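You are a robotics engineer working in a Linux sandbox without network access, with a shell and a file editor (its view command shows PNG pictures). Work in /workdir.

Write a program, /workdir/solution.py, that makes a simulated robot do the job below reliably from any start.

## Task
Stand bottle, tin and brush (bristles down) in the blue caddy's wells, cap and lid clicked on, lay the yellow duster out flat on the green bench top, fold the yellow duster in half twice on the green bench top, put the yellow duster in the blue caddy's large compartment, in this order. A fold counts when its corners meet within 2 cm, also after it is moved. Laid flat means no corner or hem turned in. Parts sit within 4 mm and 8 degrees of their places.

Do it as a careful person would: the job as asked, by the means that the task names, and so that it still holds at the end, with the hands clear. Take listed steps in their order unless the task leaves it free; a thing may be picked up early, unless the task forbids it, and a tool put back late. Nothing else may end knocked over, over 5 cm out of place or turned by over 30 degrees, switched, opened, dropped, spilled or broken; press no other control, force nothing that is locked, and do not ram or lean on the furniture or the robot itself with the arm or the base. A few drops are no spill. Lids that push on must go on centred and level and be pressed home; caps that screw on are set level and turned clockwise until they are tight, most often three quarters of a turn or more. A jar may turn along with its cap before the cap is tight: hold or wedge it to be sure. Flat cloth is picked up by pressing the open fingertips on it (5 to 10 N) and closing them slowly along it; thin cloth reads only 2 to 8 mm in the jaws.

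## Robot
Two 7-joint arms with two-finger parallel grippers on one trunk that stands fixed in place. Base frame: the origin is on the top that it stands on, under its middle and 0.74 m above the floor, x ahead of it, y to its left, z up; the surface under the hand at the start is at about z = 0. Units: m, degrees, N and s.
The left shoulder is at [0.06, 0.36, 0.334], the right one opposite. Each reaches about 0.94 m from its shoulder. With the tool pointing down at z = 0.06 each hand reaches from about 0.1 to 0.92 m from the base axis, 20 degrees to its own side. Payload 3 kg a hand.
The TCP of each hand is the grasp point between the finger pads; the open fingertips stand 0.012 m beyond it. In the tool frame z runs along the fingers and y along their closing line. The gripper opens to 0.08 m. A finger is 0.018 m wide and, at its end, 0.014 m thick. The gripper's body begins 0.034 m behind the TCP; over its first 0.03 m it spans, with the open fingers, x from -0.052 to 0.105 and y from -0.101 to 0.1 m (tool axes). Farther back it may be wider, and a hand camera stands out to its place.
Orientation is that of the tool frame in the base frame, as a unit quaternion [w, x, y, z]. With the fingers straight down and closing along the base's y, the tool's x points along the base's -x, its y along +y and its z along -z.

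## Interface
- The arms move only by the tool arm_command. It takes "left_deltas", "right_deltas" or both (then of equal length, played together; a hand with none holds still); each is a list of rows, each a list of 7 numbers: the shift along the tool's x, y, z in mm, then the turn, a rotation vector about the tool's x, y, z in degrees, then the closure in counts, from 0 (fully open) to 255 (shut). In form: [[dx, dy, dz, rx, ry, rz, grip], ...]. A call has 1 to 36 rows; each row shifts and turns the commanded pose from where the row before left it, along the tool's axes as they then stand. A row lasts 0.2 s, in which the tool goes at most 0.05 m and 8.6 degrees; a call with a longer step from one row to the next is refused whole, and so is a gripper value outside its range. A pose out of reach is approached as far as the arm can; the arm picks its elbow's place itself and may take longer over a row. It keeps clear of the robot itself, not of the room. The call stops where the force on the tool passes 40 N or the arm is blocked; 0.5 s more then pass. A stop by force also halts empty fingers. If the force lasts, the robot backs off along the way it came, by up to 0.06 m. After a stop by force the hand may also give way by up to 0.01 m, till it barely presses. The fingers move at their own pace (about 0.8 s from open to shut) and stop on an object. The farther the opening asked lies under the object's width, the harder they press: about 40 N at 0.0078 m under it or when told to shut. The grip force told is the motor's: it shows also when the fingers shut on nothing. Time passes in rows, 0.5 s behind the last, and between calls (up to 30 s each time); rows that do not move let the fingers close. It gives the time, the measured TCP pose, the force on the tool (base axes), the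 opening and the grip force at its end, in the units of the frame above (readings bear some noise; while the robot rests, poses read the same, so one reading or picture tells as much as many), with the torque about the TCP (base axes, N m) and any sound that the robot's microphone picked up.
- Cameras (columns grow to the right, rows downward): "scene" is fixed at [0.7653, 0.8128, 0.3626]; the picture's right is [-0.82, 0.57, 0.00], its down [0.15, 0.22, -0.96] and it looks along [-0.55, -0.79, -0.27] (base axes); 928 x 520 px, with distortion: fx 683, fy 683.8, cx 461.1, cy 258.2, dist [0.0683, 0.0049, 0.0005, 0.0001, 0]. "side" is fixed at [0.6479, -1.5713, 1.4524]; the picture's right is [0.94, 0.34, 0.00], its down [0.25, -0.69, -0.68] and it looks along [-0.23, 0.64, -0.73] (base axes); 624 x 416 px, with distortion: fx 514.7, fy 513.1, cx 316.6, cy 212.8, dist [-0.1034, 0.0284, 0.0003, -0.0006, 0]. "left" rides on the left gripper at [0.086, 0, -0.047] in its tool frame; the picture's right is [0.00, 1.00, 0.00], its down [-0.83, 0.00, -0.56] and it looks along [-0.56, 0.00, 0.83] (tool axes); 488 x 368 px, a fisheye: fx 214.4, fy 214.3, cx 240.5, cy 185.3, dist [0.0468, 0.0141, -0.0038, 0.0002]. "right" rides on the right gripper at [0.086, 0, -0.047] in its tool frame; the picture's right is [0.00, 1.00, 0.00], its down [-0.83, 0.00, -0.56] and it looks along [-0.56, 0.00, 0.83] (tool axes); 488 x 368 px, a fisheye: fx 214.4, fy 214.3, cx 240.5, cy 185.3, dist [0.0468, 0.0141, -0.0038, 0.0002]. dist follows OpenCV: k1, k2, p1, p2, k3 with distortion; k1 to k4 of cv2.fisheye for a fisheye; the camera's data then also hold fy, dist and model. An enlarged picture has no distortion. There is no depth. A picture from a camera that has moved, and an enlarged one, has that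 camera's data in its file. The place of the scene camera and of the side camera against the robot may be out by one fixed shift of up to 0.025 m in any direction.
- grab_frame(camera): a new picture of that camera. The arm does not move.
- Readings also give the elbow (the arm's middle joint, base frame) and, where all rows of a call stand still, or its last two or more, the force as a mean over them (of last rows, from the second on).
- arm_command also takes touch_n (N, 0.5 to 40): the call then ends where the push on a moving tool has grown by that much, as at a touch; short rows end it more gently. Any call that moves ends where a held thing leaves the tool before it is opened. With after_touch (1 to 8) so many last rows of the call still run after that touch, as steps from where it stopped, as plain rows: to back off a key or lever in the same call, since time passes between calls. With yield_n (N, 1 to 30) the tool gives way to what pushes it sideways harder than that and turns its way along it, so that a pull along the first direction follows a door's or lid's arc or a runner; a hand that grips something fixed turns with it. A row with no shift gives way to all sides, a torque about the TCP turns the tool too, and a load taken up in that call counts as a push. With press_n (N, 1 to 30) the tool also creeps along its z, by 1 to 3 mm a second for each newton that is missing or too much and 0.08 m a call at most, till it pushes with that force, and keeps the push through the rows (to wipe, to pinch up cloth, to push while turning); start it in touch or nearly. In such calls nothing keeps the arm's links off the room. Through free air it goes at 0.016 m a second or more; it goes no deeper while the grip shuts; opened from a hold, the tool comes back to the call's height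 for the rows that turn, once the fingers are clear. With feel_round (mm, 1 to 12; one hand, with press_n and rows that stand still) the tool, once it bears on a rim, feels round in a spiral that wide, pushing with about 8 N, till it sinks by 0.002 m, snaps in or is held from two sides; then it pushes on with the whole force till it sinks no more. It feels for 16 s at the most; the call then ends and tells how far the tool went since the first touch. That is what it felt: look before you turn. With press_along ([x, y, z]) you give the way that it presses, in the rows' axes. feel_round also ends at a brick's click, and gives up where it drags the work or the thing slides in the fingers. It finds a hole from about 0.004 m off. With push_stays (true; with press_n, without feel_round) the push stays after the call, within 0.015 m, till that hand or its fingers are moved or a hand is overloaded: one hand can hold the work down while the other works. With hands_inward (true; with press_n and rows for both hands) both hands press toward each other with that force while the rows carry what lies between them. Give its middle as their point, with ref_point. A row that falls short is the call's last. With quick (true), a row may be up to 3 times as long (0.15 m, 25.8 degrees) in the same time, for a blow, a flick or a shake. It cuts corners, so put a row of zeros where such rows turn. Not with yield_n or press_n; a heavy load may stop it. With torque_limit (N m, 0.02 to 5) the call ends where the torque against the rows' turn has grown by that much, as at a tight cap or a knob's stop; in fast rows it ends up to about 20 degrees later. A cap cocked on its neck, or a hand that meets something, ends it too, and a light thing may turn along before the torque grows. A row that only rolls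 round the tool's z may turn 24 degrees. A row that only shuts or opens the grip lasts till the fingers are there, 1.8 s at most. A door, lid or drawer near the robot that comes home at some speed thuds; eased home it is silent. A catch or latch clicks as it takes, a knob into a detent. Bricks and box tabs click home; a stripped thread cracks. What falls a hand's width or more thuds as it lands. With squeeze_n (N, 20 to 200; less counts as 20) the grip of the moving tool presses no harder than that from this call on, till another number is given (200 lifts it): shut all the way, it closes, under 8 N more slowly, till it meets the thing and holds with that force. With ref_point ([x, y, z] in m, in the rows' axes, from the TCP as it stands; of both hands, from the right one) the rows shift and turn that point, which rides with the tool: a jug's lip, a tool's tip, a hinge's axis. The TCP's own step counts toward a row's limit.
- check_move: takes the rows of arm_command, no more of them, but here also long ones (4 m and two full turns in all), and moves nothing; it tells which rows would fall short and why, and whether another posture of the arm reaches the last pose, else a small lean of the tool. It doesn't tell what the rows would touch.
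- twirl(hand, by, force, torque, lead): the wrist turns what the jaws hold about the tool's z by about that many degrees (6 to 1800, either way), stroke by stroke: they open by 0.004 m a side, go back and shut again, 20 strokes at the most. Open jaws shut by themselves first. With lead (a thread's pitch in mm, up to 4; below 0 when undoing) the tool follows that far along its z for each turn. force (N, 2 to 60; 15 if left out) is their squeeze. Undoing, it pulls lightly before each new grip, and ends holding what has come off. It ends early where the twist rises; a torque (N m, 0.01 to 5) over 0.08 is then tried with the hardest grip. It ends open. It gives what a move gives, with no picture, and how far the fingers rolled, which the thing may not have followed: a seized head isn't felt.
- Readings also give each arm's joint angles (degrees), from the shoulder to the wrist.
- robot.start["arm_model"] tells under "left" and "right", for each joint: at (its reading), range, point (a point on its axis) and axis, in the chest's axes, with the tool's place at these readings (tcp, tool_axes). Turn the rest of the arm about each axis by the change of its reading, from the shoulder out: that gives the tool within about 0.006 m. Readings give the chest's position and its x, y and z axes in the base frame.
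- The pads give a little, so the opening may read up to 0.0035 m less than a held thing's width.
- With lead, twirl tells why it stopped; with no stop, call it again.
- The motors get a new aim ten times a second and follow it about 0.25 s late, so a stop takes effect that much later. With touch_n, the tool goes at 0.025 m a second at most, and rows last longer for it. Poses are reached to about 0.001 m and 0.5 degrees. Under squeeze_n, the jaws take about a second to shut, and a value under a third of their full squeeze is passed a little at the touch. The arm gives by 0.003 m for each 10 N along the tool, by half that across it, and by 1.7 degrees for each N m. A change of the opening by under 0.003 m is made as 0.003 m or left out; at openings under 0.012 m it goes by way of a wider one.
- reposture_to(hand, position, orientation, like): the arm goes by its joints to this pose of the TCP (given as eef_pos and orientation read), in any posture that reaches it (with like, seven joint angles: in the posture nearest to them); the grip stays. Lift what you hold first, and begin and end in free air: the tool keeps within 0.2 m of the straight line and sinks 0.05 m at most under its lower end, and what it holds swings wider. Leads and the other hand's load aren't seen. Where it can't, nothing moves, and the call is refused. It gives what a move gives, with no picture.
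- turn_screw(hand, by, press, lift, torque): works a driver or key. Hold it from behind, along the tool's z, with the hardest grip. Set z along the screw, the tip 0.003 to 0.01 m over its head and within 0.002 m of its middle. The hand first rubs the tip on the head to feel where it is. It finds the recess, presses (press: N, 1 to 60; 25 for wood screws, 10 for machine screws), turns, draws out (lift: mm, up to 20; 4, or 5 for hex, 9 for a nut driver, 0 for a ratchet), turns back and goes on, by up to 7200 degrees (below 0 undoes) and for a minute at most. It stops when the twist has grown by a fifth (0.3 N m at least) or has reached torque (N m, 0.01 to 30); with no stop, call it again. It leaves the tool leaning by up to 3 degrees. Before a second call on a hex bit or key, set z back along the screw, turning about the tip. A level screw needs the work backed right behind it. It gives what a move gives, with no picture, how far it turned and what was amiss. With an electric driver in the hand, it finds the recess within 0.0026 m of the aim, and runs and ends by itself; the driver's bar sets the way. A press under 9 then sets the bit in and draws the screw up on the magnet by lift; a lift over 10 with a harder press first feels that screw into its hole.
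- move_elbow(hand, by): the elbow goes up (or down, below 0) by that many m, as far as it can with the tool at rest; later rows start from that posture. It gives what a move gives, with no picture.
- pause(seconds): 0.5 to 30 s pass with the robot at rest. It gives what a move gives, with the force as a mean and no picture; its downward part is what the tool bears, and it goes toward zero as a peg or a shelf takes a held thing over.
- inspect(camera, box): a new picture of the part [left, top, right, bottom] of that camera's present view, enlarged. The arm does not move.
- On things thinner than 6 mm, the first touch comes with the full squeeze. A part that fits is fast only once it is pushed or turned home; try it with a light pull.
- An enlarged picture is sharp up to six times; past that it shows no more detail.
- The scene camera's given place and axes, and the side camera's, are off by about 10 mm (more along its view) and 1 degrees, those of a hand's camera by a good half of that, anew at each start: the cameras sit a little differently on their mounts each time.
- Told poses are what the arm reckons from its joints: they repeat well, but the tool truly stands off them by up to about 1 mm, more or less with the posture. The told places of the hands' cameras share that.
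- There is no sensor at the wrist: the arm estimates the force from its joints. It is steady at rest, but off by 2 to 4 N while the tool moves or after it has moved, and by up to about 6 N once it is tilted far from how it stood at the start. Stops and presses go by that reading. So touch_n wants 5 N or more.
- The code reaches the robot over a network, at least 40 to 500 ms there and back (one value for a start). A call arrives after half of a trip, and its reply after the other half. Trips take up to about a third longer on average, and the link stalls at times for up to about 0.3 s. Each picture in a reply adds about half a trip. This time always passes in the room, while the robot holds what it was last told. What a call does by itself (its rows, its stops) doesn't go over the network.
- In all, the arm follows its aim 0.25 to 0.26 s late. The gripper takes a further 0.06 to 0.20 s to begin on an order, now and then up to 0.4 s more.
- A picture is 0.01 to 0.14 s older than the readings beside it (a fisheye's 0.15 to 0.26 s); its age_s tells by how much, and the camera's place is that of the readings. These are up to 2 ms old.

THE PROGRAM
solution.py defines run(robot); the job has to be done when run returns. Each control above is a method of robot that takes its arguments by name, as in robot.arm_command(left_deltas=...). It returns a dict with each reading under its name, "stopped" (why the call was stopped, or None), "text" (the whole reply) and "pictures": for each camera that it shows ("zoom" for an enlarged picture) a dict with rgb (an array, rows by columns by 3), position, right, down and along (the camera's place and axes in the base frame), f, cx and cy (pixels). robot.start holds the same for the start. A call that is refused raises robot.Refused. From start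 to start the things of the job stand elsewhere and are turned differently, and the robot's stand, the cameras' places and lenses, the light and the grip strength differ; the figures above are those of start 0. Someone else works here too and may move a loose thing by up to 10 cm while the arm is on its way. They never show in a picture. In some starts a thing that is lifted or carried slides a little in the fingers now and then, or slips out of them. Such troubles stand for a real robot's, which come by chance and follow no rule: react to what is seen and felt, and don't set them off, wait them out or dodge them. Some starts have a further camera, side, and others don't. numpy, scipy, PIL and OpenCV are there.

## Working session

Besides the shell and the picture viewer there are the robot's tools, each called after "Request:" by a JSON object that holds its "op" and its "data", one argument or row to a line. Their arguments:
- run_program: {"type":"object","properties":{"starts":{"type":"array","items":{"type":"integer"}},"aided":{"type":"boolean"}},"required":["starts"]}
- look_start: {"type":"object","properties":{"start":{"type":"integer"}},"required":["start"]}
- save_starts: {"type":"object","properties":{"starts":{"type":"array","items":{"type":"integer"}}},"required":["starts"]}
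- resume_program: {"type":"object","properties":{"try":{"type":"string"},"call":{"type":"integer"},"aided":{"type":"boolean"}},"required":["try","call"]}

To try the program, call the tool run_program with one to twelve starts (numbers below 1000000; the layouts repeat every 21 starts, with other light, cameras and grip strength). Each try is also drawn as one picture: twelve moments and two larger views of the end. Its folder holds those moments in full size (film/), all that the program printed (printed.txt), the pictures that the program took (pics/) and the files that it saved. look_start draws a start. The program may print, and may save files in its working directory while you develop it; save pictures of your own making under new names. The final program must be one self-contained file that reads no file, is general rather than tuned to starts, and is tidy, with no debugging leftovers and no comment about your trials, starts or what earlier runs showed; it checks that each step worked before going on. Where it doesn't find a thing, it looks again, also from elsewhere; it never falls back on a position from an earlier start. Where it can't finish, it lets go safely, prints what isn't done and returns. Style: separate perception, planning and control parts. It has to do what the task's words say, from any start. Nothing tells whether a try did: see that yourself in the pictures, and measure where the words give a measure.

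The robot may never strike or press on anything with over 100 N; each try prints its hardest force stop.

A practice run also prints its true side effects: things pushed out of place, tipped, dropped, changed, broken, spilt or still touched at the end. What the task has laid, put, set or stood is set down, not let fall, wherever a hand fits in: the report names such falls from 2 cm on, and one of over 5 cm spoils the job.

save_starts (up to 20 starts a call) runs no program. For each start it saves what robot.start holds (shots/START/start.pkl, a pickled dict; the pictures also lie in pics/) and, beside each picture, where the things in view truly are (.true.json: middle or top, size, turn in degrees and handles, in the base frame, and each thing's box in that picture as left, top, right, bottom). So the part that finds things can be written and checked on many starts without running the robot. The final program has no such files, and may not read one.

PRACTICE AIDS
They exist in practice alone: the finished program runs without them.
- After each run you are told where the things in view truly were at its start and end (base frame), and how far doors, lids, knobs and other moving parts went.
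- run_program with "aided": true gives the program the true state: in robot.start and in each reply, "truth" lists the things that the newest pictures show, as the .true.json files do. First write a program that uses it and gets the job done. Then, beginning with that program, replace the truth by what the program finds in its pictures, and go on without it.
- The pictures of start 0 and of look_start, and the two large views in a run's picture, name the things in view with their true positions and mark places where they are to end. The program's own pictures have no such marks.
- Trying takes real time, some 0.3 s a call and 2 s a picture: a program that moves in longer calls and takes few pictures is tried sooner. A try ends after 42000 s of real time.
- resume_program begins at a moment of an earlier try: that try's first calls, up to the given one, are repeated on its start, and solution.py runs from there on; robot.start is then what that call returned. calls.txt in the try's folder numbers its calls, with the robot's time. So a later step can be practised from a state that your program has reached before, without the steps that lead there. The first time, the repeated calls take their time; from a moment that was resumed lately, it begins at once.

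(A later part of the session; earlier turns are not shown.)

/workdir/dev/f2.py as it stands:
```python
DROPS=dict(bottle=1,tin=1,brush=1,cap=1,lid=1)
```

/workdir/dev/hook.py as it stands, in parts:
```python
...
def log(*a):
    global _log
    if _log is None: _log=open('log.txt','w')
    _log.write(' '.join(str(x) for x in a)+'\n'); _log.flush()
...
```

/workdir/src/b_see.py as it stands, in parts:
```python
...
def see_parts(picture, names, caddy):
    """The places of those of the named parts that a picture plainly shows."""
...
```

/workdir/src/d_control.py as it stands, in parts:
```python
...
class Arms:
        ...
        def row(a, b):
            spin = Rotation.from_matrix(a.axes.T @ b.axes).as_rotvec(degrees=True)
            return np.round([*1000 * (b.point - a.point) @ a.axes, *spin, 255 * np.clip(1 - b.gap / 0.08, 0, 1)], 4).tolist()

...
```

Request:
{"op": "run_program", "data": {
  "starts": [61,62,63,64,65,66,67,68,69,70,71,72],
  "aided": true
}}

```text
start 61: the program ran to its end; ended at 444 s after 402 calls; force stops 1, the hardest at 49 N; side effects: none; picture: runs/107_start61/film.png
truly, at the start (base frame, m): spray bottle middle [0.027, 0.173, 0.051], turned 129.0 degrees; polish tin middle [0.115, 0.199, 0.025], turned 129.0 degrees; grille brush middle [0.228, 0.291, 0.025], turned 129.0 degrees; teal cap middle [0.079, 0.124, 0.02], turned 129.0 degrees; red lid middle [0.177, 0.25, 0.014], turned 129.0 degrees; yellow duster middle [0.354, -0.015, 0.019], its own corners [[0.332, -0.123, 0.001], [0.287, -0.022, 0.001], [0.302, -0.011, 0.013], [0.46, -0.025, 0.001]], 25% lying open; green bench top top [0.247, -0.177, 0.0], turned 135.0 degrees; blue caddy's large compartment top [0.636, -0.24, 0.004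], turned 135.0 degrees; blue caddy middle [0.608, -0.269, 0.013], turned 135.0 degrees
truly, at the end (base frame, m): spray bottle middle [0.594, -0.393, 0.047], turned 123.0 degrees; polish tin middle [0.548, -0.349, 0.021], turned -32.0 degrees; grille brush middle [0.497, -0.296, 0.021], turned -44.0 degrees; teal cap middle [0.594, -0.393, 0.084], turned 132.0 degrees; red lid middle [0.548, -0.349, 0.037], turned -9.0 degrees; yellow duster middle [0.354, -0.015, 0.019], its own corners [[0.332, -0.123, 0.001], [0.287, -0.022, 0.001], [0.302, -0.011, 0.013], [0.46, -0.025, 0.001]], 25% lying open; green bench top top [0.247, -0.177, 0.0], turned 135.0 degrees; blue caddy's large compartment top [0.641, -0.239, 0.004], turned 135.0 degrees; blue caddy middle [0.613, -0.267, 0.013], turned 135.0 degrees; orange t-shirt middle [0.365, -0.671, 0.044], its own corners (two of the hem, then the upper outer ends) [[0.425, -0.599, 0.004], [0.371, -0.692, 0.002], [0.331, -0.524, 0.012], [0.456, -0.665, 0.001]], the middle of its top edge [0.264, -0.727, 0.004], 12% lying open

start 62: the program ran to its end; ended at 588 s after 662 calls; force stops 4, the hardest at 40 N; side effects: none; picture: runs/107_start62/film.png
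truly, at the start (base frame, m): spray bottle middle [0.026, 0.184, 0.051], turned 130.0 degrees; polish tin middle [0.113, 0.212, 0.025], turned 130.0 degrees; grille brush middle [0.225, 0.305, 0.025], turned 130.0 degrees; teal cap middle [0.079, 0.136, 0.02], turned 130.0 degrees; red lid middle [0.174, 0.263, 0.014], turned 130.0 degrees; yellow duster middle [0.354, -0.015, 0.019], its own corners [[0.332, -0.123, 0.001], [0.287, -0.022, 0.001], [0.302, -0.011, 0.013], [0.46, -0.025, 0.001]], 25% lying open; green bench top top [0.248, -0.177, 0.0], turned 135.0 degrees; blue caddy's large compartment top [0.636, -0.24, 0.004], turned 135.0 degrees; blue caddy middle [0.608, -0.269, 0.013], turned 135.0 degrees
truly, at the end (base frame, m): spray bottle middle [0.588, -0.395, 0.047], turned 120.0 degrees; polish tin middle [0.543, -0.351, 0.021], turned -24.0 degrees; grille brush middle [0.491, -0.3, 0.021], turned -45.0 degrees; teal cap middle [0.588, -0.395, 0.084], turned 49.0 degrees; red lid middle [0.543, -0.351, 0.037], turned 80.0 degrees; yellow duster middle [0.354, -0.015, 0.019], its own corners [[0.332, -0.123, 0.001], [0.287, -0.022, 0.001], [0.302, -0.011, 0.013], [0.46, -0.025, 0.001]], 25% lying open; green bench top top [0.248, -0.177, 0.0], turned 135.0 degrees; blue caddy's large compartment top [0.636, -0.241, 0.004], turned 135.0 degrees; blue caddy middle [0.608, -0.269, 0.013], turned 135.0 degrees; orange t-shirt middle [0.365, -0.671, 0.044], its own corners (two of the hem, then the upper outer ends) [[0.426, -0.599, 0.004], [0.371, -0.692, 0.002], [0.331, -0.523, 0.012], [0.456, -0.665, 0.001]], the middle of its top edge [0.264, -0.727, 0.004], 12% lying open; panel kit board middle [0.405, -0.238, -0.186], turned 135.0 degrees

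start 63: the program ran to its end; ended at 427 s after 430 calls; force stops 1, the hardest at 40 N; side effects: none; picture: runs/107_start63/film.png
truly, at the start (base frame, m): spray bottle middle [0.041, 0.16, 0.051], turned 134.0 degrees; polish tin middle [0.127, 0.194, 0.025], turned 134.0 degrees; grille brush middle [0.231, 0.296, 0.025], turned 134.0 degrees; teal cap middle [0.098, 0.116, 0.02], turned 134.0 degrees; red lid middle [0.184, 0.25, 0.014], turned 134.0 degrees; yellow duster middle [0.354, -0.015, 0.019], its own corners [[0.332, -0.123, 0.001], [0.287, -0.022, 0.001], [0.302, -0.011, 0.013], [0.46, -0.025, 0.001]], 25% lying open; green bench top top [0.248, -0.177, 0.0], turned 135.0 degrees; blue caddy's large compartment top [0.636, -0.24, 0.004], turned 135.0 degrees; blue caddy middle [0.608, -0.269, 0.013], turned 135.0 degrees
truly, at the end (base frame, m): spray bottle middle [0.589, -0.396, 0.047], turned 132.0 degrees; polish tin middle [0.544, -0.351, 0.021], turned 4.0 degrees; grille brush middle [0.362, -0.345, 0.011], turned -162.0 degrees; teal cap middle [0.589, -0.396, 0.084], turned -106.0 degrees; red lid middle [0.544, -0.351, 0.037], turned -20.0 degrees; yellow duster middle [0.354, -0.015, 0.019], its own corners [[0.332, -0.123, 0.001], [0.287, -0.022, 0.001], [0.302, -0.011, 0.013], [0.46, -0.025, 0.001]], 25% lying open; green bench top top [0.248, -0.177, 0.0], turned 135.0 degrees; blue caddy's large compartment top [0.637, -0.242, 0.004], turned 135.0 degrees; blue caddy middle [0.609, -0.27, 0.013], turned 135.0 degrees; orange t-shirt middle [0.365, -0.671, 0.044], its own corners (two of the hem, then the upper outer ends) [[0.426, -0.599, 0.004], [0.371, -0.692, 0.002], [0.33, -0.523, 0.012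], [0.456, -0.665, 0.001]], the middle of its top edge [0.264, -0.727, 0.004], 12% lying open; panel kit board middle [0.405, -0.238, -0.186], turned 135.0 degrees

start 64: the program ran to its end; ended at 423 s after 495 calls; force stops 1, the hardest at 40 N; side effects: none; picture: runs/107_start64/film.png
truly, at the start (base frame, m): spray bottle middle [0.016, 0.139, 0.051], turned 134.0 degrees; polish tin middle [0.102, 0.173, 0.025], turned 134.0 degrees; grille brush middle [0.207, 0.274, 0.025], turned 134.0 degrees; teal cap middle [0.073, 0.095, 0.02], turned 134.0 degrees; red lid middle [0.16, 0.228, 0.014], turned 134.0 degrees; yellow duster middle [0.354, -0.015, 0.019], its own corners [[0.332, -0.123, 0.001], [0.287, -0.022, 0.001], [0.302, -0.011, 0.013], [0.46, -0.025, 0.001]], 25% lying open; green bench top top [0.248, -0.177, 0.0], turned 135.0 degrees; blue caddy's large compartment top [0.636, -0.24, 0.004], turned 135.0 degrees; blue caddy middle [0.608, -0.269, 0.013], turned 135.0 degrees
truly, at the end (base frame, m): spray bottle middle [0.589, -0.394, 0.047], turned 133.0 degrees; polish tin middle [0.544, -0.35, 0.021], turned 3.0 degrees; grille brush middle [0.492, -0.297, 0.021], turned -45.0 degrees; teal cap middle [0.589, -0.394, 0.084], turned 134.0 degrees; red lid middle [0.544, -0.35, 0.037], turned -81.0 degrees; yellow duster middle [0.354, -0.015, 0.019], its own corners [[0.332, -0.123, 0.001], [0.287, -0.022, 0.001], [0.302, -0.011, 0.013], [0.46, -0.025, 0.001]], 25% lying open; green bench top top [0.248, -0.177, 0.0], turned 135.0 degrees; blue caddy's large compartment top [0.637, -0.241, 0.004], turned 135.0 degrees; blue caddy middle [0.609, -0.269, 0.013], turned 135.0 degrees; orange t-shirt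 middle [0.365, -0.671, 0.044], its own corners (two of the hem, then the upper outer ends) [[0.426, -0.599, 0.004], [0.371, -0.692, 0.002], [0.331, -0.523, 0.012], [0.456, -0.665, 0.001]], the middle of its top edge [0.264, -0.727, 0.004], 12% lying open; panel kit board middle [0.405, -0.238, -0.186], turned 135.0 degrees

start 65: the program ran to its end; ended at 263 s after 246 calls; force stops 1, the hardest at 40 N; side effects: none; picture: runs/107_start65/film.png
truly, at the start (base frame, m): spray bottle middle [0.033, 0.173, 0.051], turned 128.0 degrees; polish tin middle [0.122, 0.198, 0.025], turned 128.0 degrees; grille brush middle [0.236, 0.289, 0.025], turned 128.0 degrees; teal cap middle [0.085, 0.124, 0.02], turned 128.0 degrees; red lid middle [0.184, 0.248, 0.014], turned 128.0 degrees; yellow duster middle [0.354, -0.015, 0.019], its own corners [[0.332, -0.123, 0.001], [0.287, -0.022, 0.001], [0.302, -0.011, 0.013], [0.46, -0.025, 0.001]], 25% lying open; green bench top top [0.248, -0.177, 0.0], turned 135.0 degrees; blue caddy's large compartment top [0.636, -0.24, 0.004], turned 135.0 degrees; blue caddy middle [0.608, -0.269, 0.013], turned 135.0 degrees
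truly, at the end (base frame, m): spray bottle middle [0.59, -0.394, 0.047], turned 125.0 degrees; polish tin middle [0.546, -0.35, 0.021], turned 16.0 degrees; grille brush middle [0.494, -0.298, 0.021], turned -45.0 degrees; teal cap middle [0.59, -0.394, 0.084], turned 123.0 degrees; red lid middle [0.546, -0.35, 0.037], turned -4.0 degrees; yellow duster middle [0.354, -0.015, 0.019], its own corners [[0.332, -0.123, 0.001], [0.287, -0.022, 0.001], [0.302, -0.011, 0.013], [0.46, -0.025, 0.001]], 25% lying open; green bench top top [0.248, -0.177, 0.0], turned 135.0 degrees; blue caddy's large compartment top [0.639, -0.241, 0.004], turned 135.0 degrees; blue caddy middle [0.61, -0.269, 0.013], turned 135.0 degrees; lens ring middle [0.674, -0.45, -0.181], turned 135.0 degrees; speaker module middle [0.593, -0.532, -0.172], turned 135.0 degrees; orange t-shirt middle [0.365, -0.671, 0.044], its own corners (two of the hem, then the upper outer ends) [[0.426, -0.599, 0.004], [0.371, -0.692, 0.002], [0.331, -0.523, 0.012], [0.456, -0.665, 0.001]], the middle of its top edge [0.264, -0.727, 0.004], 12% lying open; panel kit board middle [0.405, -0.238, -0.186], turned 135.0 degrees; green terminal plug middle [0.499, -0.633, -0.175], turned 135.0 degrees

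start 66: the program ran to its end; ended at 431 s after 439 calls; force stops 0; side effects: none; picture: runs/107_start66/film.png
truly, at the start (base frame, m): spray bottle middle [0.015, 0.152, 0.051], turned 131.0 degrees; polish tin middle [0.102, 0.181, 0.025], turned 131.0 degrees; grille brush middle [0.212, 0.277, 0.025], turned 131.0 degrees; teal cap middle [0.069, 0.105, 0.02], turned 131.0 degrees; red lid middle [0.162, 0.234, 0.014], turned 131.0 degrees; yellow duster middle [0.354, -0.015, 0.019], its own corners [[0.332, -0.123, 0.001], [0.287, -0.022, 0.001], [0.302, -0.011, 0.013], [0.46, -0.025, 0.001]], 25% lying open; green bench top top [0.248, -0.177, 0.0], turned 135.0 degrees; blue caddy's large compartment top [0.636, -0.24, 0.004], turned 135.0 degrees; blue caddy middle [0.608, -0.269, 0.013], turned 135.0 degrees
truly, at the end (base frame, m): spray bottle middle [0.591, -0.396, 0.047], turned -125.0 degrees; polish tin middle [0.546, -0.352, 0.021], turned -6.0 degrees; grille brush middle [0.496, -0.301, 0.021], turned -45.0 degrees; teal cap middle [0.591, -0.396, 0.084], turned 87.0 degrees; red lid middle [0.546, -0.352, 0.037], turned -15.0 degrees; yellow duster middle [0.354, -0.015, 0.019], its own corners [[0.332, -0.123, 0.001], [0.287, -0.022, 0.001], [0.302, -0.011, 0.013], [0.46, -0.025, 0.001]], 25% lying open; green bench top top [0.248, -0.177, 0.0], turned 135.0 degrees; blue caddy's large compartment top [0.639, -0.241, 0.004], turned 135.0 degrees; blue caddy middle [0.61, -0.27, 0.013], turned 135.0 degrees; orange t-shirt middle [0.365, -0.671, 0.044], its own corners (two of the hem, then the upper outer ends) [[0.426, -0.599, 0.004], [0.371, -0.692, 0.002], [0.331, -0.523, 0.012], [0.456, -0.665, 0.001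]], the middle of its top edge [0.264, -0.727, 0.004], 12% lying open

start 67: the program ran to its end; ended at 344 s after 412 calls; force stops 0; side effects: none; picture: runs/107_start67/film.png
truly, at the start (base frame, m): spray bottle middle [0.025, 0.18, 0.051], turned 133.0 degrees; polish tin middle [0.111, 0.212, 0.025], turned 133.0 degrees; grille brush middle [0.218, 0.311, 0.025], turned 133.0 degrees; teal cap middle [0.081, 0.135, 0.02], turned 133.0 degrees; red lid middle [0.17, 0.267, 0.014], turned 133.0 degrees; yellow duster middle [0.354, -0.015, 0.019], its own corners [[0.332, -0.123, 0.001], [0.287, -0.022, 0.001], [0.302, -0.011, 0.013], [0.46, -0.025, 0.001]], 25% lying open; green bench top top [0.248, -0.177, 0.0], turned 135.0 degrees; blue caddy's large compartment top [0.636, -0.24, 0.004], turned 135.0 degrees; blue caddy middle [0.608, -0.269, 0.013], turned 135.0 degrees
truly, at the end (base frame, m): spray bottle middle [0.587, -0.393, 0.047], turned 135.0 degrees; polish tin middle [0.542, -0.35, 0.021], turned -8.0 degrees; grille brush middle [0.343, 0.203, 0.011], turned 138.0 degrees; teal cap middle [0.587, -0.393, 0.084], turned 132.0 degrees; red lid middle [0.542, -0.35, 0.037], turned -15.0 degrees; yellow duster middle [0.354, -0.015, 0.019], its own corners [[0.332, -0.123, 0.001], [0.287, -0.022, 0.001], [0.302, -0.011, 0.013], [0.46, -0.025, 0.001]], 25% lying open; green bench top top [0.248, -0.177, 0.0], turned 135.0 degrees; blue caddy's large compartment top [0.635, -0.241, 0.004], turned 135.0 degrees; blue caddy middle [0.607, -0.269, 0.013], turned 135.0 degrees; speaker module middle [0.593, -0.532, -0.172], turned 135.0 degrees; panel kit board middle [0.405, -0.238, -0.186], turned 135.0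 degrees; orange t-shirt middle [0.365, -0.671, 0.044], its own corners (two of the hem, then the upper outer ends) [[0.426, -0.599, 0.004], [0.371, -0.692, 0.002], [0.331, -0.523, 0.012], [0.456, -0.665, 0.001]], the middle of its top edge [0.264, -0.727, 0.004], 12% lying open; green terminal plug middle [0.499, -0.633, -0.175], turned 135.0 degrees; blue terminal plug middle [0.456, -0.675, -0.175], turned 135.0 degrees

start 68: the program ran to its end; ended at 419 s after 325 calls; force stops 0; side effects: none; picture: runs/107_start68/film.png
truly, at the start (base frame, m): spray bottle middle [0.027, 0.168, 0.051], turned 130.0 degrees; polish tin middle [0.115, 0.195, 0.025], turned 130.0 degrees; grille brush middle [0.227, 0.289, 0.025], turned 130.0 degrees; teal cap middle [0.08, 0.12, 0.02], turned 130.0 degrees; red lid middle [0.176, 0.246, 0.014], turned 130.0 degrees; yellow duster middle [0.354, -0.015, 0.019], its own corners [[0.332, -0.123, 0.001], [0.287, -0.022, 0.001], [0.302, -0.011, 0.013], [0.46, -0.025, 0.001]], 25% lying open; green bench top top [0.248, -0.177, 0.0], turned 135.0 degrees; blue caddy's large compartment top [0.636, -0.24, 0.004], turned 135.0 degrees; blue caddy middle [0.608, -0.269, 0.013], turned 135.0 degrees
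truly, at the end (base frame, m): spray bottle middle [0.588, -0.393, 0.047], turned 128.0 degrees; polish tin middle [0.544, -0.349, 0.021], turned 3.0 degrees; grille brush middle [0.492, -0.298, 0.021], turned -46.0 degrees; teal cap middle [0.588, -0.393, 0.084], turned 135.0 degrees; red lid middle [0.544, -0.349, 0.037], turned -11.0 degrees; yellow duster middle [0.354, -0.015, 0.019], its own corners [[0.332, -0.123, 0.001], [0.287, -0.022, 0.001], [0.302, -0.011, 0.013], [0.46, -0.025, 0.001]], 25% lying open; green bench top top [0.248, -0.177, 0.0], turned 135.0 degrees; blue caddy's large compartment top [0.637, -0.24, 0.004], turned 135.0 degrees; blue caddy middle [0.609, -0.268, 0.013], turned 135.0 degrees; speaker module middle [0.593, -0.532, -0.172], turned 135.0 degrees; panel kit board middle [0.405, -0.238, -0.186], turned 135.0 degrees; orange t-shirt middle [0.365, -0.671, 0.044], its own corners (two of the hem, then the upper outer ends) [[0.426, -0.599, 0.004], [0.371, -0.692, 0.002], [0.331, -0.523, 0.012], [0.456, -0.665, 0.001]], the middle of its top edge [0.264, -0.727, 0.004], 12% lying open

start 69: the program ran to its end; ended at 330 s after 292 calls; force stops 0; side effects: none; picture: runs/107_start69/film.png
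truly, at the start (base frame, m): spray bottle middle [0.029, 0.164, 0.051], turned 136.0 degrees; polish tin middle [0.114, 0.201, 0.025], turned 136.0 degrees; grille brush middle [0.216, 0.305, 0.025], turned 136.0 degrees; teal cap middle [0.087, 0.122, 0.02], turned 136.0 degrees; red lid middle [0.17, 0.258, 0.014], turned 136.0 degrees; yellow duster middle [0.354, -0.015, 0.019], its own corners [[0.332, -0.123, 0.001], [0.287, -0.022, 0.001], [0.302, -0.011, 0.013], [0.46, -0.025, 0.001]], 25% lying open; green bench top top [0.248, -0.177, 0.0], turned 135.0 degrees; blue caddy's large compartment top [0.636, -0.24, 0.004], turned 135.0 degrees; blue caddy middle [0.608, -0.269, 0.013], turned 135.0 degrees
truly, at the end (base frame, m): spray bottle middle [0.586, -0.394, 0.047], turned 136.0 degrees; polish tin middle [0.542, -0.351, 0.021], turned -7.0 degrees; grille brush middle [0.487, -0.298, 0.021], turned -45.0 degrees; teal cap middle [0.586, -0.394, 0.084], turned -37.0 degrees; red lid middle [0.542, -0.351, 0.037], turned 70.0 degrees; yellow duster middle [0.354, -0.015, 0.019], its own corners [[0.332, -0.123, 0.001], [0.287, -0.022, 0.001], [0.302, -0.011, 0.013], [0.46, -0.025, 0.001]], 25% lying open; green bench top top [0.248, -0.177, 0.0], turned 135.0 degrees; blue caddy's large compartment top [0.634, -0.241, 0.004], turned 135.0 degrees; blue caddy middle [0.606, -0.269, 0.013], turned 135.0 degrees; lens ring middle [0.674, -0.45, -0.181], turned 135.0 degrees; speaker module middle [0.593, -0.532, -0.172], turned 135.0 degrees; orange t-shirt middle [0.365, -0.671, 0.044], its own corners (two of the hem, then the upper outer ends) [[0.426, -0.599, 0.004], [0.371, -0.692, 0.002], [0.331, -0.523, 0.012], [0.456, -0.665, 0.001]],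 the middle of its top edge [0.264, -0.727, 0.004], 12% lying open; panel kit board middle [0.405, -0.238, -0.186], turned 135.0 degrees; green terminal plug middle [0.499, -0.633, -0.175], turned 135.0 degrees

start 70: the program ran to its end; ended at 311 s after 259 calls; force stops 0; side effects: none; picture: runs/107_start70/film.png
truly, at the start (base frame, m): spray bottle middle [0.016, 0.148, 0.051], turned 136.0 degrees; polish tin middle [0.1, 0.184, 0.025], turned 136.0 degrees; grille brush middle [0.203, 0.288, 0.025], turned 136.0 degrees; teal cap middle [0.074, 0.106, 0.02], turned 136.0 degrees; red lid middle [0.156, 0.241, 0.014], turned 136.0 degrees; yellow duster middle [0.354, -0.015, 0.019], its own corners [[0.332, -0.123, 0.001], [0.287, -0.022, 0.001], [0.302, -0.011, 0.013], [0.46, -0.025, 0.001]], 25% lying open; green bench top top [0.247, -0.177, 0.0], turned 135.0 degrees; blue caddy's large compartment top [0.636, -0.24, 0.004], turned 135.0 degrees; blue caddy middle [0.608, -0.269, 0.013], turned 135.0 degrees; side rail middle [0.476, -0.167, -0.172], turned -45.0 degrees
truly, at the end (base frame, m): spray bottle middle [0.577, -0.409, 0.047], turned 127.0 degrees; polish tin middle [0.534, -0.362, 0.021], turned 5.0 degrees; grille brush middle [0.484, -0.309, 0.021], turned -47.0 degrees; teal cap middle [0.577, -0.409, 0.084], turned 122.0 degrees; red lid middle [0.534, -0.362, 0.037], turned -7.0 degrees; yellow duster middle [0.354, -0.015, 0.019], its own corners [[0.332, -0.123, 0.001], [0.287, -0.022, 0.001], [0.302, -0.011, 0.013], [0.46, -0.025, 0.001]], 25% lying open; green bench top top [0.247, -0.177, 0.0], turned 135.0 degrees; blue caddy's large compartment top [0.632, -0.257, 0.004], turned 133.0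 degrees; blue caddy middle [0.602, -0.284, 0.013], turned 133.0 degrees; orange t-shirt middle [0.365, -0.671, 0.042], its own corners (two of the hem, then the upper outer ends) [[0.426, -0.597, 0.003], [0.371, -0.692, 0.002], [0.329, -0.524, 0.012], [0.456, -0.665, 0.001]], the middle of its top edge [0.264, -0.727, 0.004], 12% lying open; side rail middle [0.476, -0.167, -0.172], turned -45.0 degrees; panel kit board middle [0.405, -0.238, -0.186], turned 135.0 degrees
truly, parts that move: brown postal box inner wall turns from 90 (shut) to 0 (open) degrees: 0 at the start, 0 to 0 on the way, 0 at the end

start 71: the program ran to its end; ended at 328 s after 280 calls; force stops 0; side effects: none; picture: runs/107_start71/film.png
truly, at the start (base frame, m): spray bottle middle [0.05, 0.149, 0.051], turned 134.0 degrees; polish tin middle [0.136, 0.182, 0.025], turned 134.0 degrees; grille brush middle [0.241, 0.283, 0.025], turned 134.0 degrees; teal cap middle [0.106, 0.105, 0.02], turned 134.0 degrees; red lid middle [0.194, 0.238, 0.014], turned 134.0 degrees; yellow duster middle [0.354, -0.015, 0.019], its own corners [[0.332, -0.123, 0.001], [0.287, -0.022, 0.001], [0.302, -0.011, 0.013], [0.46, -0.025, 0.001]], 25% lying open; green bench top top [0.248, -0.177, 0.0], turned 135.0 degrees; blue caddy's large compartment top [0.636, -0.24, 0.004], turned 135.0 degrees; blue caddy middle [0.608, -0.269, 0.013], turned 135.0 degrees
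truly, at the end (base frame, m): spray bottle middle [0.589, -0.394, 0.047], turned 150.0 degrees; polish tin middle [0.544, -0.351, 0.021], turned 9.0 degrees; grille brush middle [0.492, -0.299, 0.021], turned -46.0 degrees; teal cap middle [0.589, -0.394, 0.084], turned 134.0 degrees; red lid middle [0.544, -0.351, 0.037], turned 82.0 degrees; yellow duster middle [0.354, -0.015, 0.019], its own corners [[0.332, -0.123, 0.001], [0.287, -0.022, 0.001], [0.302, -0.011, 0.013], [0.46, -0.025, 0.001]], 25% lying open; green bench top top [0.248, -0.177, 0.0], turned 135.0 degrees; blue caddy's large compartment top [0.637, -0.241, 0.004], turned 135.0 degrees; blue caddy middle [0.609, -0.269, 0.013], turned 135.0 degrees; orange t-shirt middle [0.365, -0.671, 0.044], its own corners (two of the hem, then the upper outer ends) [[0.426, -0.599, 0.004], [0.371, -0.692, 0.002], [0.331, -0.523, 0.012], [0.456, -0.665, 0.001]], the middle of its top edge [0.264, -0.727, 0.004], 12% lying open

start 72: the program ran to its end; ended at 568 s after 633 calls; force stops 0; side effects: none; picture: runs/107_start72/film.png
truly, at the start (base frame, m): spray bottle middle [0.017, 0.141, 0.051], turned 139.0 degrees; polish tin middle [0.1, 0.182, 0.025], turned 139.0 degrees; grille brush middle [0.196, 0.292, 0.025], turned 139.0 degrees; teal cap middle [0.077, 0.102, 0.02], turned 139.0 degrees; red lid middle [0.153, 0.242, 0.014], turned 139.0 degrees; yellow duster middle [0.354, -0.015, 0.019], its own corners [[0.332, -0.123, 0.001], [0.287, -0.022, 0.001], [0.302, -0.011, 0.013], [0.46, -0.025, 0.001]], 25% lying open; green bench top top [0.248, -0.177, 0.0], turned 135.0 degrees; blue caddy's large compartment top [0.636, -0.24, 0.004], turned 135.0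 degrees; blue caddy middle [0.608, -0.269, 0.013], turned 135.0 degrees
truly, at the end (base frame, m): spray bottle middle [0.587, -0.395, 0.047], turned -82.0 degrees; polish tin middle [0.544, -0.351, 0.021], turned -8.0 degrees; grille brush middle [0.49, -0.3, 0.021], turned -45.0 degrees; teal cap middle [0.33, 0.194, 0.012], turned -42.0 degrees; red lid middle [0.544, -0.351, 0.037], turned -5.0 degrees; yellow duster middle [0.354, -0.015, 0.019], its own corners [[0.332, -0.123, 0.001], [0.287, -0.022, 0.001], [0.302, -0.011, 0.013], [0.46, -0.025, 0.001]], 25% lying open; green bench top top [0.248, -0.177, 0.0], turned 135.0 degrees; blue caddy's large compartment top [0.636, -0.241, 0.004], turned 135.0 degrees; blue caddy middle [0.608, -0.27, 0.013], turned 135.0 degrees; orange t-shirt middle [0.365, -0.671, 0.044], its own corners (two of the hem, then the upper outer ends) [[0.426, -0.599, 0.004], [0.371, -0.692, 0.002], [0.331, -0.523, 0.012], [0.456, -0.665, 0.001]], the middle of its top edge [0.264, -0.727, 0.004], 12% lying open; panel kit board middle [0.405, -0.238, -0.186], turned 135.0 degrees
```

```bash
cd /workdir; cat > dev/part.sh <<'E'
#!/bin/bash
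# part.sh RUNDIR NAME : condensed log of packing one part
awk -v n="$2" '/^>> pack/{p=($0 ~ n)} p' /workdir/runs/$1/log.txt | grep -E "^>> (approach|pick|seat|put_by)|^<< (approach|pick|carry|seat|is_seated|study  True)|T $2|DROP|ASKEW|STOP|REF|STUCK|\* |fall short|see_parts.*$2|swing" | sed -e 's/^\(>> [a-z_]*\).*/\1/; s/right hand would fall short: row[0-9, ]*//; s/(1 is at the shoulder)//; s/; the commanded.*//; s/, 0.0000//g; s/= see_parts \[\]//; s/^ *//' | cut -c1-${3:-130} | uniq
E
bash dev/part.sh 107_start63 brush | head -90
```

```text
>> approach
* right hand out of reach, approached as far as the  : row 1 (row 1: joint 6, 7 at its end ; short by 0.048 m and 1.0 degrees)
#135 t119.5 w404 swing r [0.066  0.3434 0.1698] [165.6 -14.9  -0.1] F [ 0. -0.  0.] gap 0.0605 gf 0 q [ 18  28  48 122 -15  32 -48
{brush:(-0.0468, 0.3719, 0.0080, -0.9876)}
{brush:(-0.0456, 0.3716, 0.0080, 0.0322)}
<< approach  (-0.0456, 0.3716, 0.0420, 180.0322, -15, 0, 0.0380)
>> pick
T brush [-0.046   0.3726  0.037 ] yaw 135.0 tilt 0
<< pick  True
>> seat
DROP brush 23 of 26 [0.5214 0.1166 0.081 ]
T brush [0.3684 0.0955 0.04  ] yaw 2.0 tilt 0
T brush [0.4144 0.0651 0.017 ] yaw 179.0 tilt 180
<< carry  None
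>> put_by
<< seat  False
* right hand out of reach, approached as far as the  : row 1 (row 1: joint 5, 6 at its end ; short by 0.008 m and 9.0 degrees)
#163 t151.0 w495 swing r [0.6332 0.1354 0.1758] [92.5 19.9 -0.1] F [-1. -1.  0.] gap 0.0799 gf 0 q [-17  11  23 129 -20  58 -29]
STUCK the brush was not found
```

```bash
cd /workdir; bash dev/part.sh 107_start67 brush | tail -n +8 | head -40; echo; bash dev/part.sh 107_start72 cap | tail -n +8 | head -50
```

```text
#117 t98.9 w354 swing r [0.0776 0.3335 0.1704] [165.4 -15.3   0.1] F [-1.  0. -1.] gap 0.0378 gf 0 q [ 16  25  48 125 -11  30 -51]
{brush:(-0.0375, 0.3638, 0.0080, -2.3017)}
{brush:(-0.0372, 0.3638, 0.0080, -1.8567)}
<< approach  (-0.0372, 0.3638, 0.0420, 178.1433, -15, 0, 0.0380)
>> pick
T brush [-0.0375  0.3642  0.037 ] yaw 133.0 tilt 1
<< pick  True
>> seat
DROP brush 14 of 26 [0.2608 0.1054 0.048 ]
T brush [0.268  0.1025 0.011 ] yaw 47.0 tilt 90
<< carry  None
>> put_by
<< seat  False
{brush:(0.2511, 0.1028, 0.0110, 94.3583, 90)}
>> approach
<< approach  (0.2680, 0.1041, 0.0150, 93.3277, 0, 0, 0.0500)
>> pick
T brush [0.268  0.1025 0.024 ] yaw 48.0 tilt 90
<< pick  True
>> put_by
#145 check (row 9: joint 5, 6 at its end ; short by 0.03 m and 8.0 degrees; another posture of the arm reaches the last pose)
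#146 check (row 9: joint 5, 6 at its end ; short by 0.03 m and 7.0 degrees; another posture of the arm reaches the last pose)
T brush [0.2687 0.1032 0.024 ] yaw 48.0 tilt 90
#147 check (row 7: joint 5, 6 at its end ; short by 0.014 m and 4.0 degrees; another posture of the arm reaches the last pose)
#148 check (row 7: joint 5, 6 at its end ; short by 0.017 m and 5.0 degrees; another posture of the arm reaches the last pose)
* right hand out of reach, approached as far as the  : row 5 (row 5: joint 5, 6 at its end ; short by 0.01 m and 0.0 degrees)
T brush [0.268  0.1025 0.143 ] yaw 48.0 tilt 90
* right hand out of reach, approached as far as the  : row 1 (row 1: joint 5, 6 at its end ; short by 0.018 m and 0.0 degrees)
T brush [0.2673 0.1018 0.146 ] yaw 48.0 tilt 90
<< carry  None
#151 check (row 18: joint 6, 7 at its end ; short by 0.009 m and 0.0 degrees; another posture of the arm reaches the last pose)
#152 check (row 18: joint 6, 7 at its end ; short by 0.01 m and 1.0 degrees; another posture of the arm reaches the last pose)
#153 check (row 1: joint 5, 6 at its end ; short by 0.048 m and 0.0 degrees; another posture of the arm reaches the last pose)
#154 check (row 1: joint 5, 6 at its end ; short by 0.048 m and 0.0 degrees; another posture of the arm reaches the last pose)
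* right hand out of reach, approached as far as the  : row 1 (row 1: joint 5, 6 at its end ; short by 0.018 m and 0.0 degrees)
T brush [0.2673 0.1018 0.148 ] yaw 48.0 tilt 90
* right hand out of reach, approached as far as the  : row 1 (row 1: joint 5, 6 at its end ; short by 0.017 m and 0.0 degrees)
T brush [0.268  0.1011 0.149 ] yaw 48.0 tilt 90
<< carry  None
STOP stopped in row 29 (right hand): the force on the tool changed by as much as was asked

#418 check (row 2: the arm would meet the robot's body; short by 0.032 m and 6.0 degrees; another posture of the arm reaches the l
#419 check (row 2: the arm would meet the robot's body; short by 0.01 m and 2.0 degrees; no clear posture reaches the last pose fr
{cap:(-0.0174, 0.1261, 0.0080, 0)}
<< approach  (-0.0174, 0.1261, 0.0245, 152.9240, 0, 0, 0.0420)
>> pick
T cap [-0.0184  0.1273  0.032 ] yaw 139.0 tilt 0
<< pick  True
>> seat
DROP cap 1 of 28 [0.0101 0.1568 0.0367]
T cap [0.0297 0.1655 0.013 ] yaw -147.0 tilt 90
<< carry  None
>> put_by
<< seat  False
{cap:(0.0180, 0.1663, 0.0130, -9.0439, 90)}
>> approach
<< approach  (0.0350, 0.1636, 0.0169, 171.3832, -15, 0, 0.0420)
>> pick
T cap [0.029  0.1648 0.025 ] yaw -144.0 tilt 90
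<< pick  True
>> put_by
T cap [0.1068 0.3698 0.028 ] yaw 170.0 tilt 30
<< carry  (0.1051, 0.3691, 0.0230, 171.3832, 45, 0)
STOP stopped in row 4 (right hand): the force on the tool changed by as much as was asked
T cap [0.1061 0.3691 0.016 ] yaw 170.0 tilt 30
T cap [0.0919 0.3663 0.012 ] yaw 171.0 tilt 0
{cap:(0.0915, 0.3648, 0)}
>> approach
{cap:(0.0914, 0.3646, 0)}
{cap:(0.0921, 0.3646, 0)}
<< approach  (0.0921, 0.3646, 0.0165, 154.6199, -15, 0, 0.0420)
>> pick
T cap [0.0919 0.3649 0.023 ] yaw 171.0 tilt 0
<< pick  True
>> seat
STOP stopped in row 8 (right hand): the held thing left the tool
T cap [0.1796 0.4158 0.014 ] yaw 106.0 tilt 97
<< carry  None
>> put_by
T cap [0.1782 0.4101 0.012 ] yaw 108.0 tilt 88
<< seat  False
{cap:(0.1824, 0.4185, 0.0130, 62.2274, 90, 180.0000)}
>> approach
* right hand out of reach, approached as far as the  : row 3 (row 3: the arm is stretched; short by 0.012 m and 2.0 degrees)
REFUSED reposture_to it found no way there; nothing moved
<< approach  (0.1745, 0.4033, 0.0169, 65.2931, -15, 0, 0.0420)
>> pick
T cap [0.1768 0.4101 0.025 ] yaw 112.0 tilt 87
<< pick  True
>> put_by
T cap [0.1775 0.4108 0.025 ] yaw 112.0 tilt 87
```

```bash
cd /workdir && ls && wc -l src/*.py && cat dev/part.sh && cat dev/build.sh
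```

```text
__pycache__
dev
my
pics
runs
shots
solution.py
src
src_bak_056
src_bak_072
src_bak_090
src_bak_092
src_bak_095
src_bak_100
start0
summ.py
  177 src/a_common.py
  513 src/b_see.py
  499 src/c_plan.py
  177 src/d_control.py
  316 src/e_job.py
  185 src/f_fold.py
   15 src/g_run.py
 1882 total
#!/bin/bash
# part.sh RUNDIR NAME : condensed log of packing one part
awk -v n="$2" '/^>> pack/{p=($0 ~ n)} p' /workdir/runs/$1/log.txt | grep -E "^>> (approach|pick|seat|put_by)|^<< (approach|pick|carry|seat|is_seated|study  True)|T $2|DROP|ASKEW|STOP|REF|STUCK|\* |fall short|see_parts.*$2|swing" | sed -e 's/^\(>> [a-z_]*\).*/\1/; s/right hand would fall short: row[0-9, ]*//; s/(1 is at the shoulder)//; s/; the commanded.*//; s/, 0.0000//g; s/= see_parts \[\]//; s/^ *//' | cut -c1-${3:-130} | uniq
#!/bin/bash
# usage: build.sh [extra files]  -> solution.py
cd /workdir; cat src/*.py "$@" > solution.py; python3 -m py_compile solution.py && wc -l solution.py
```

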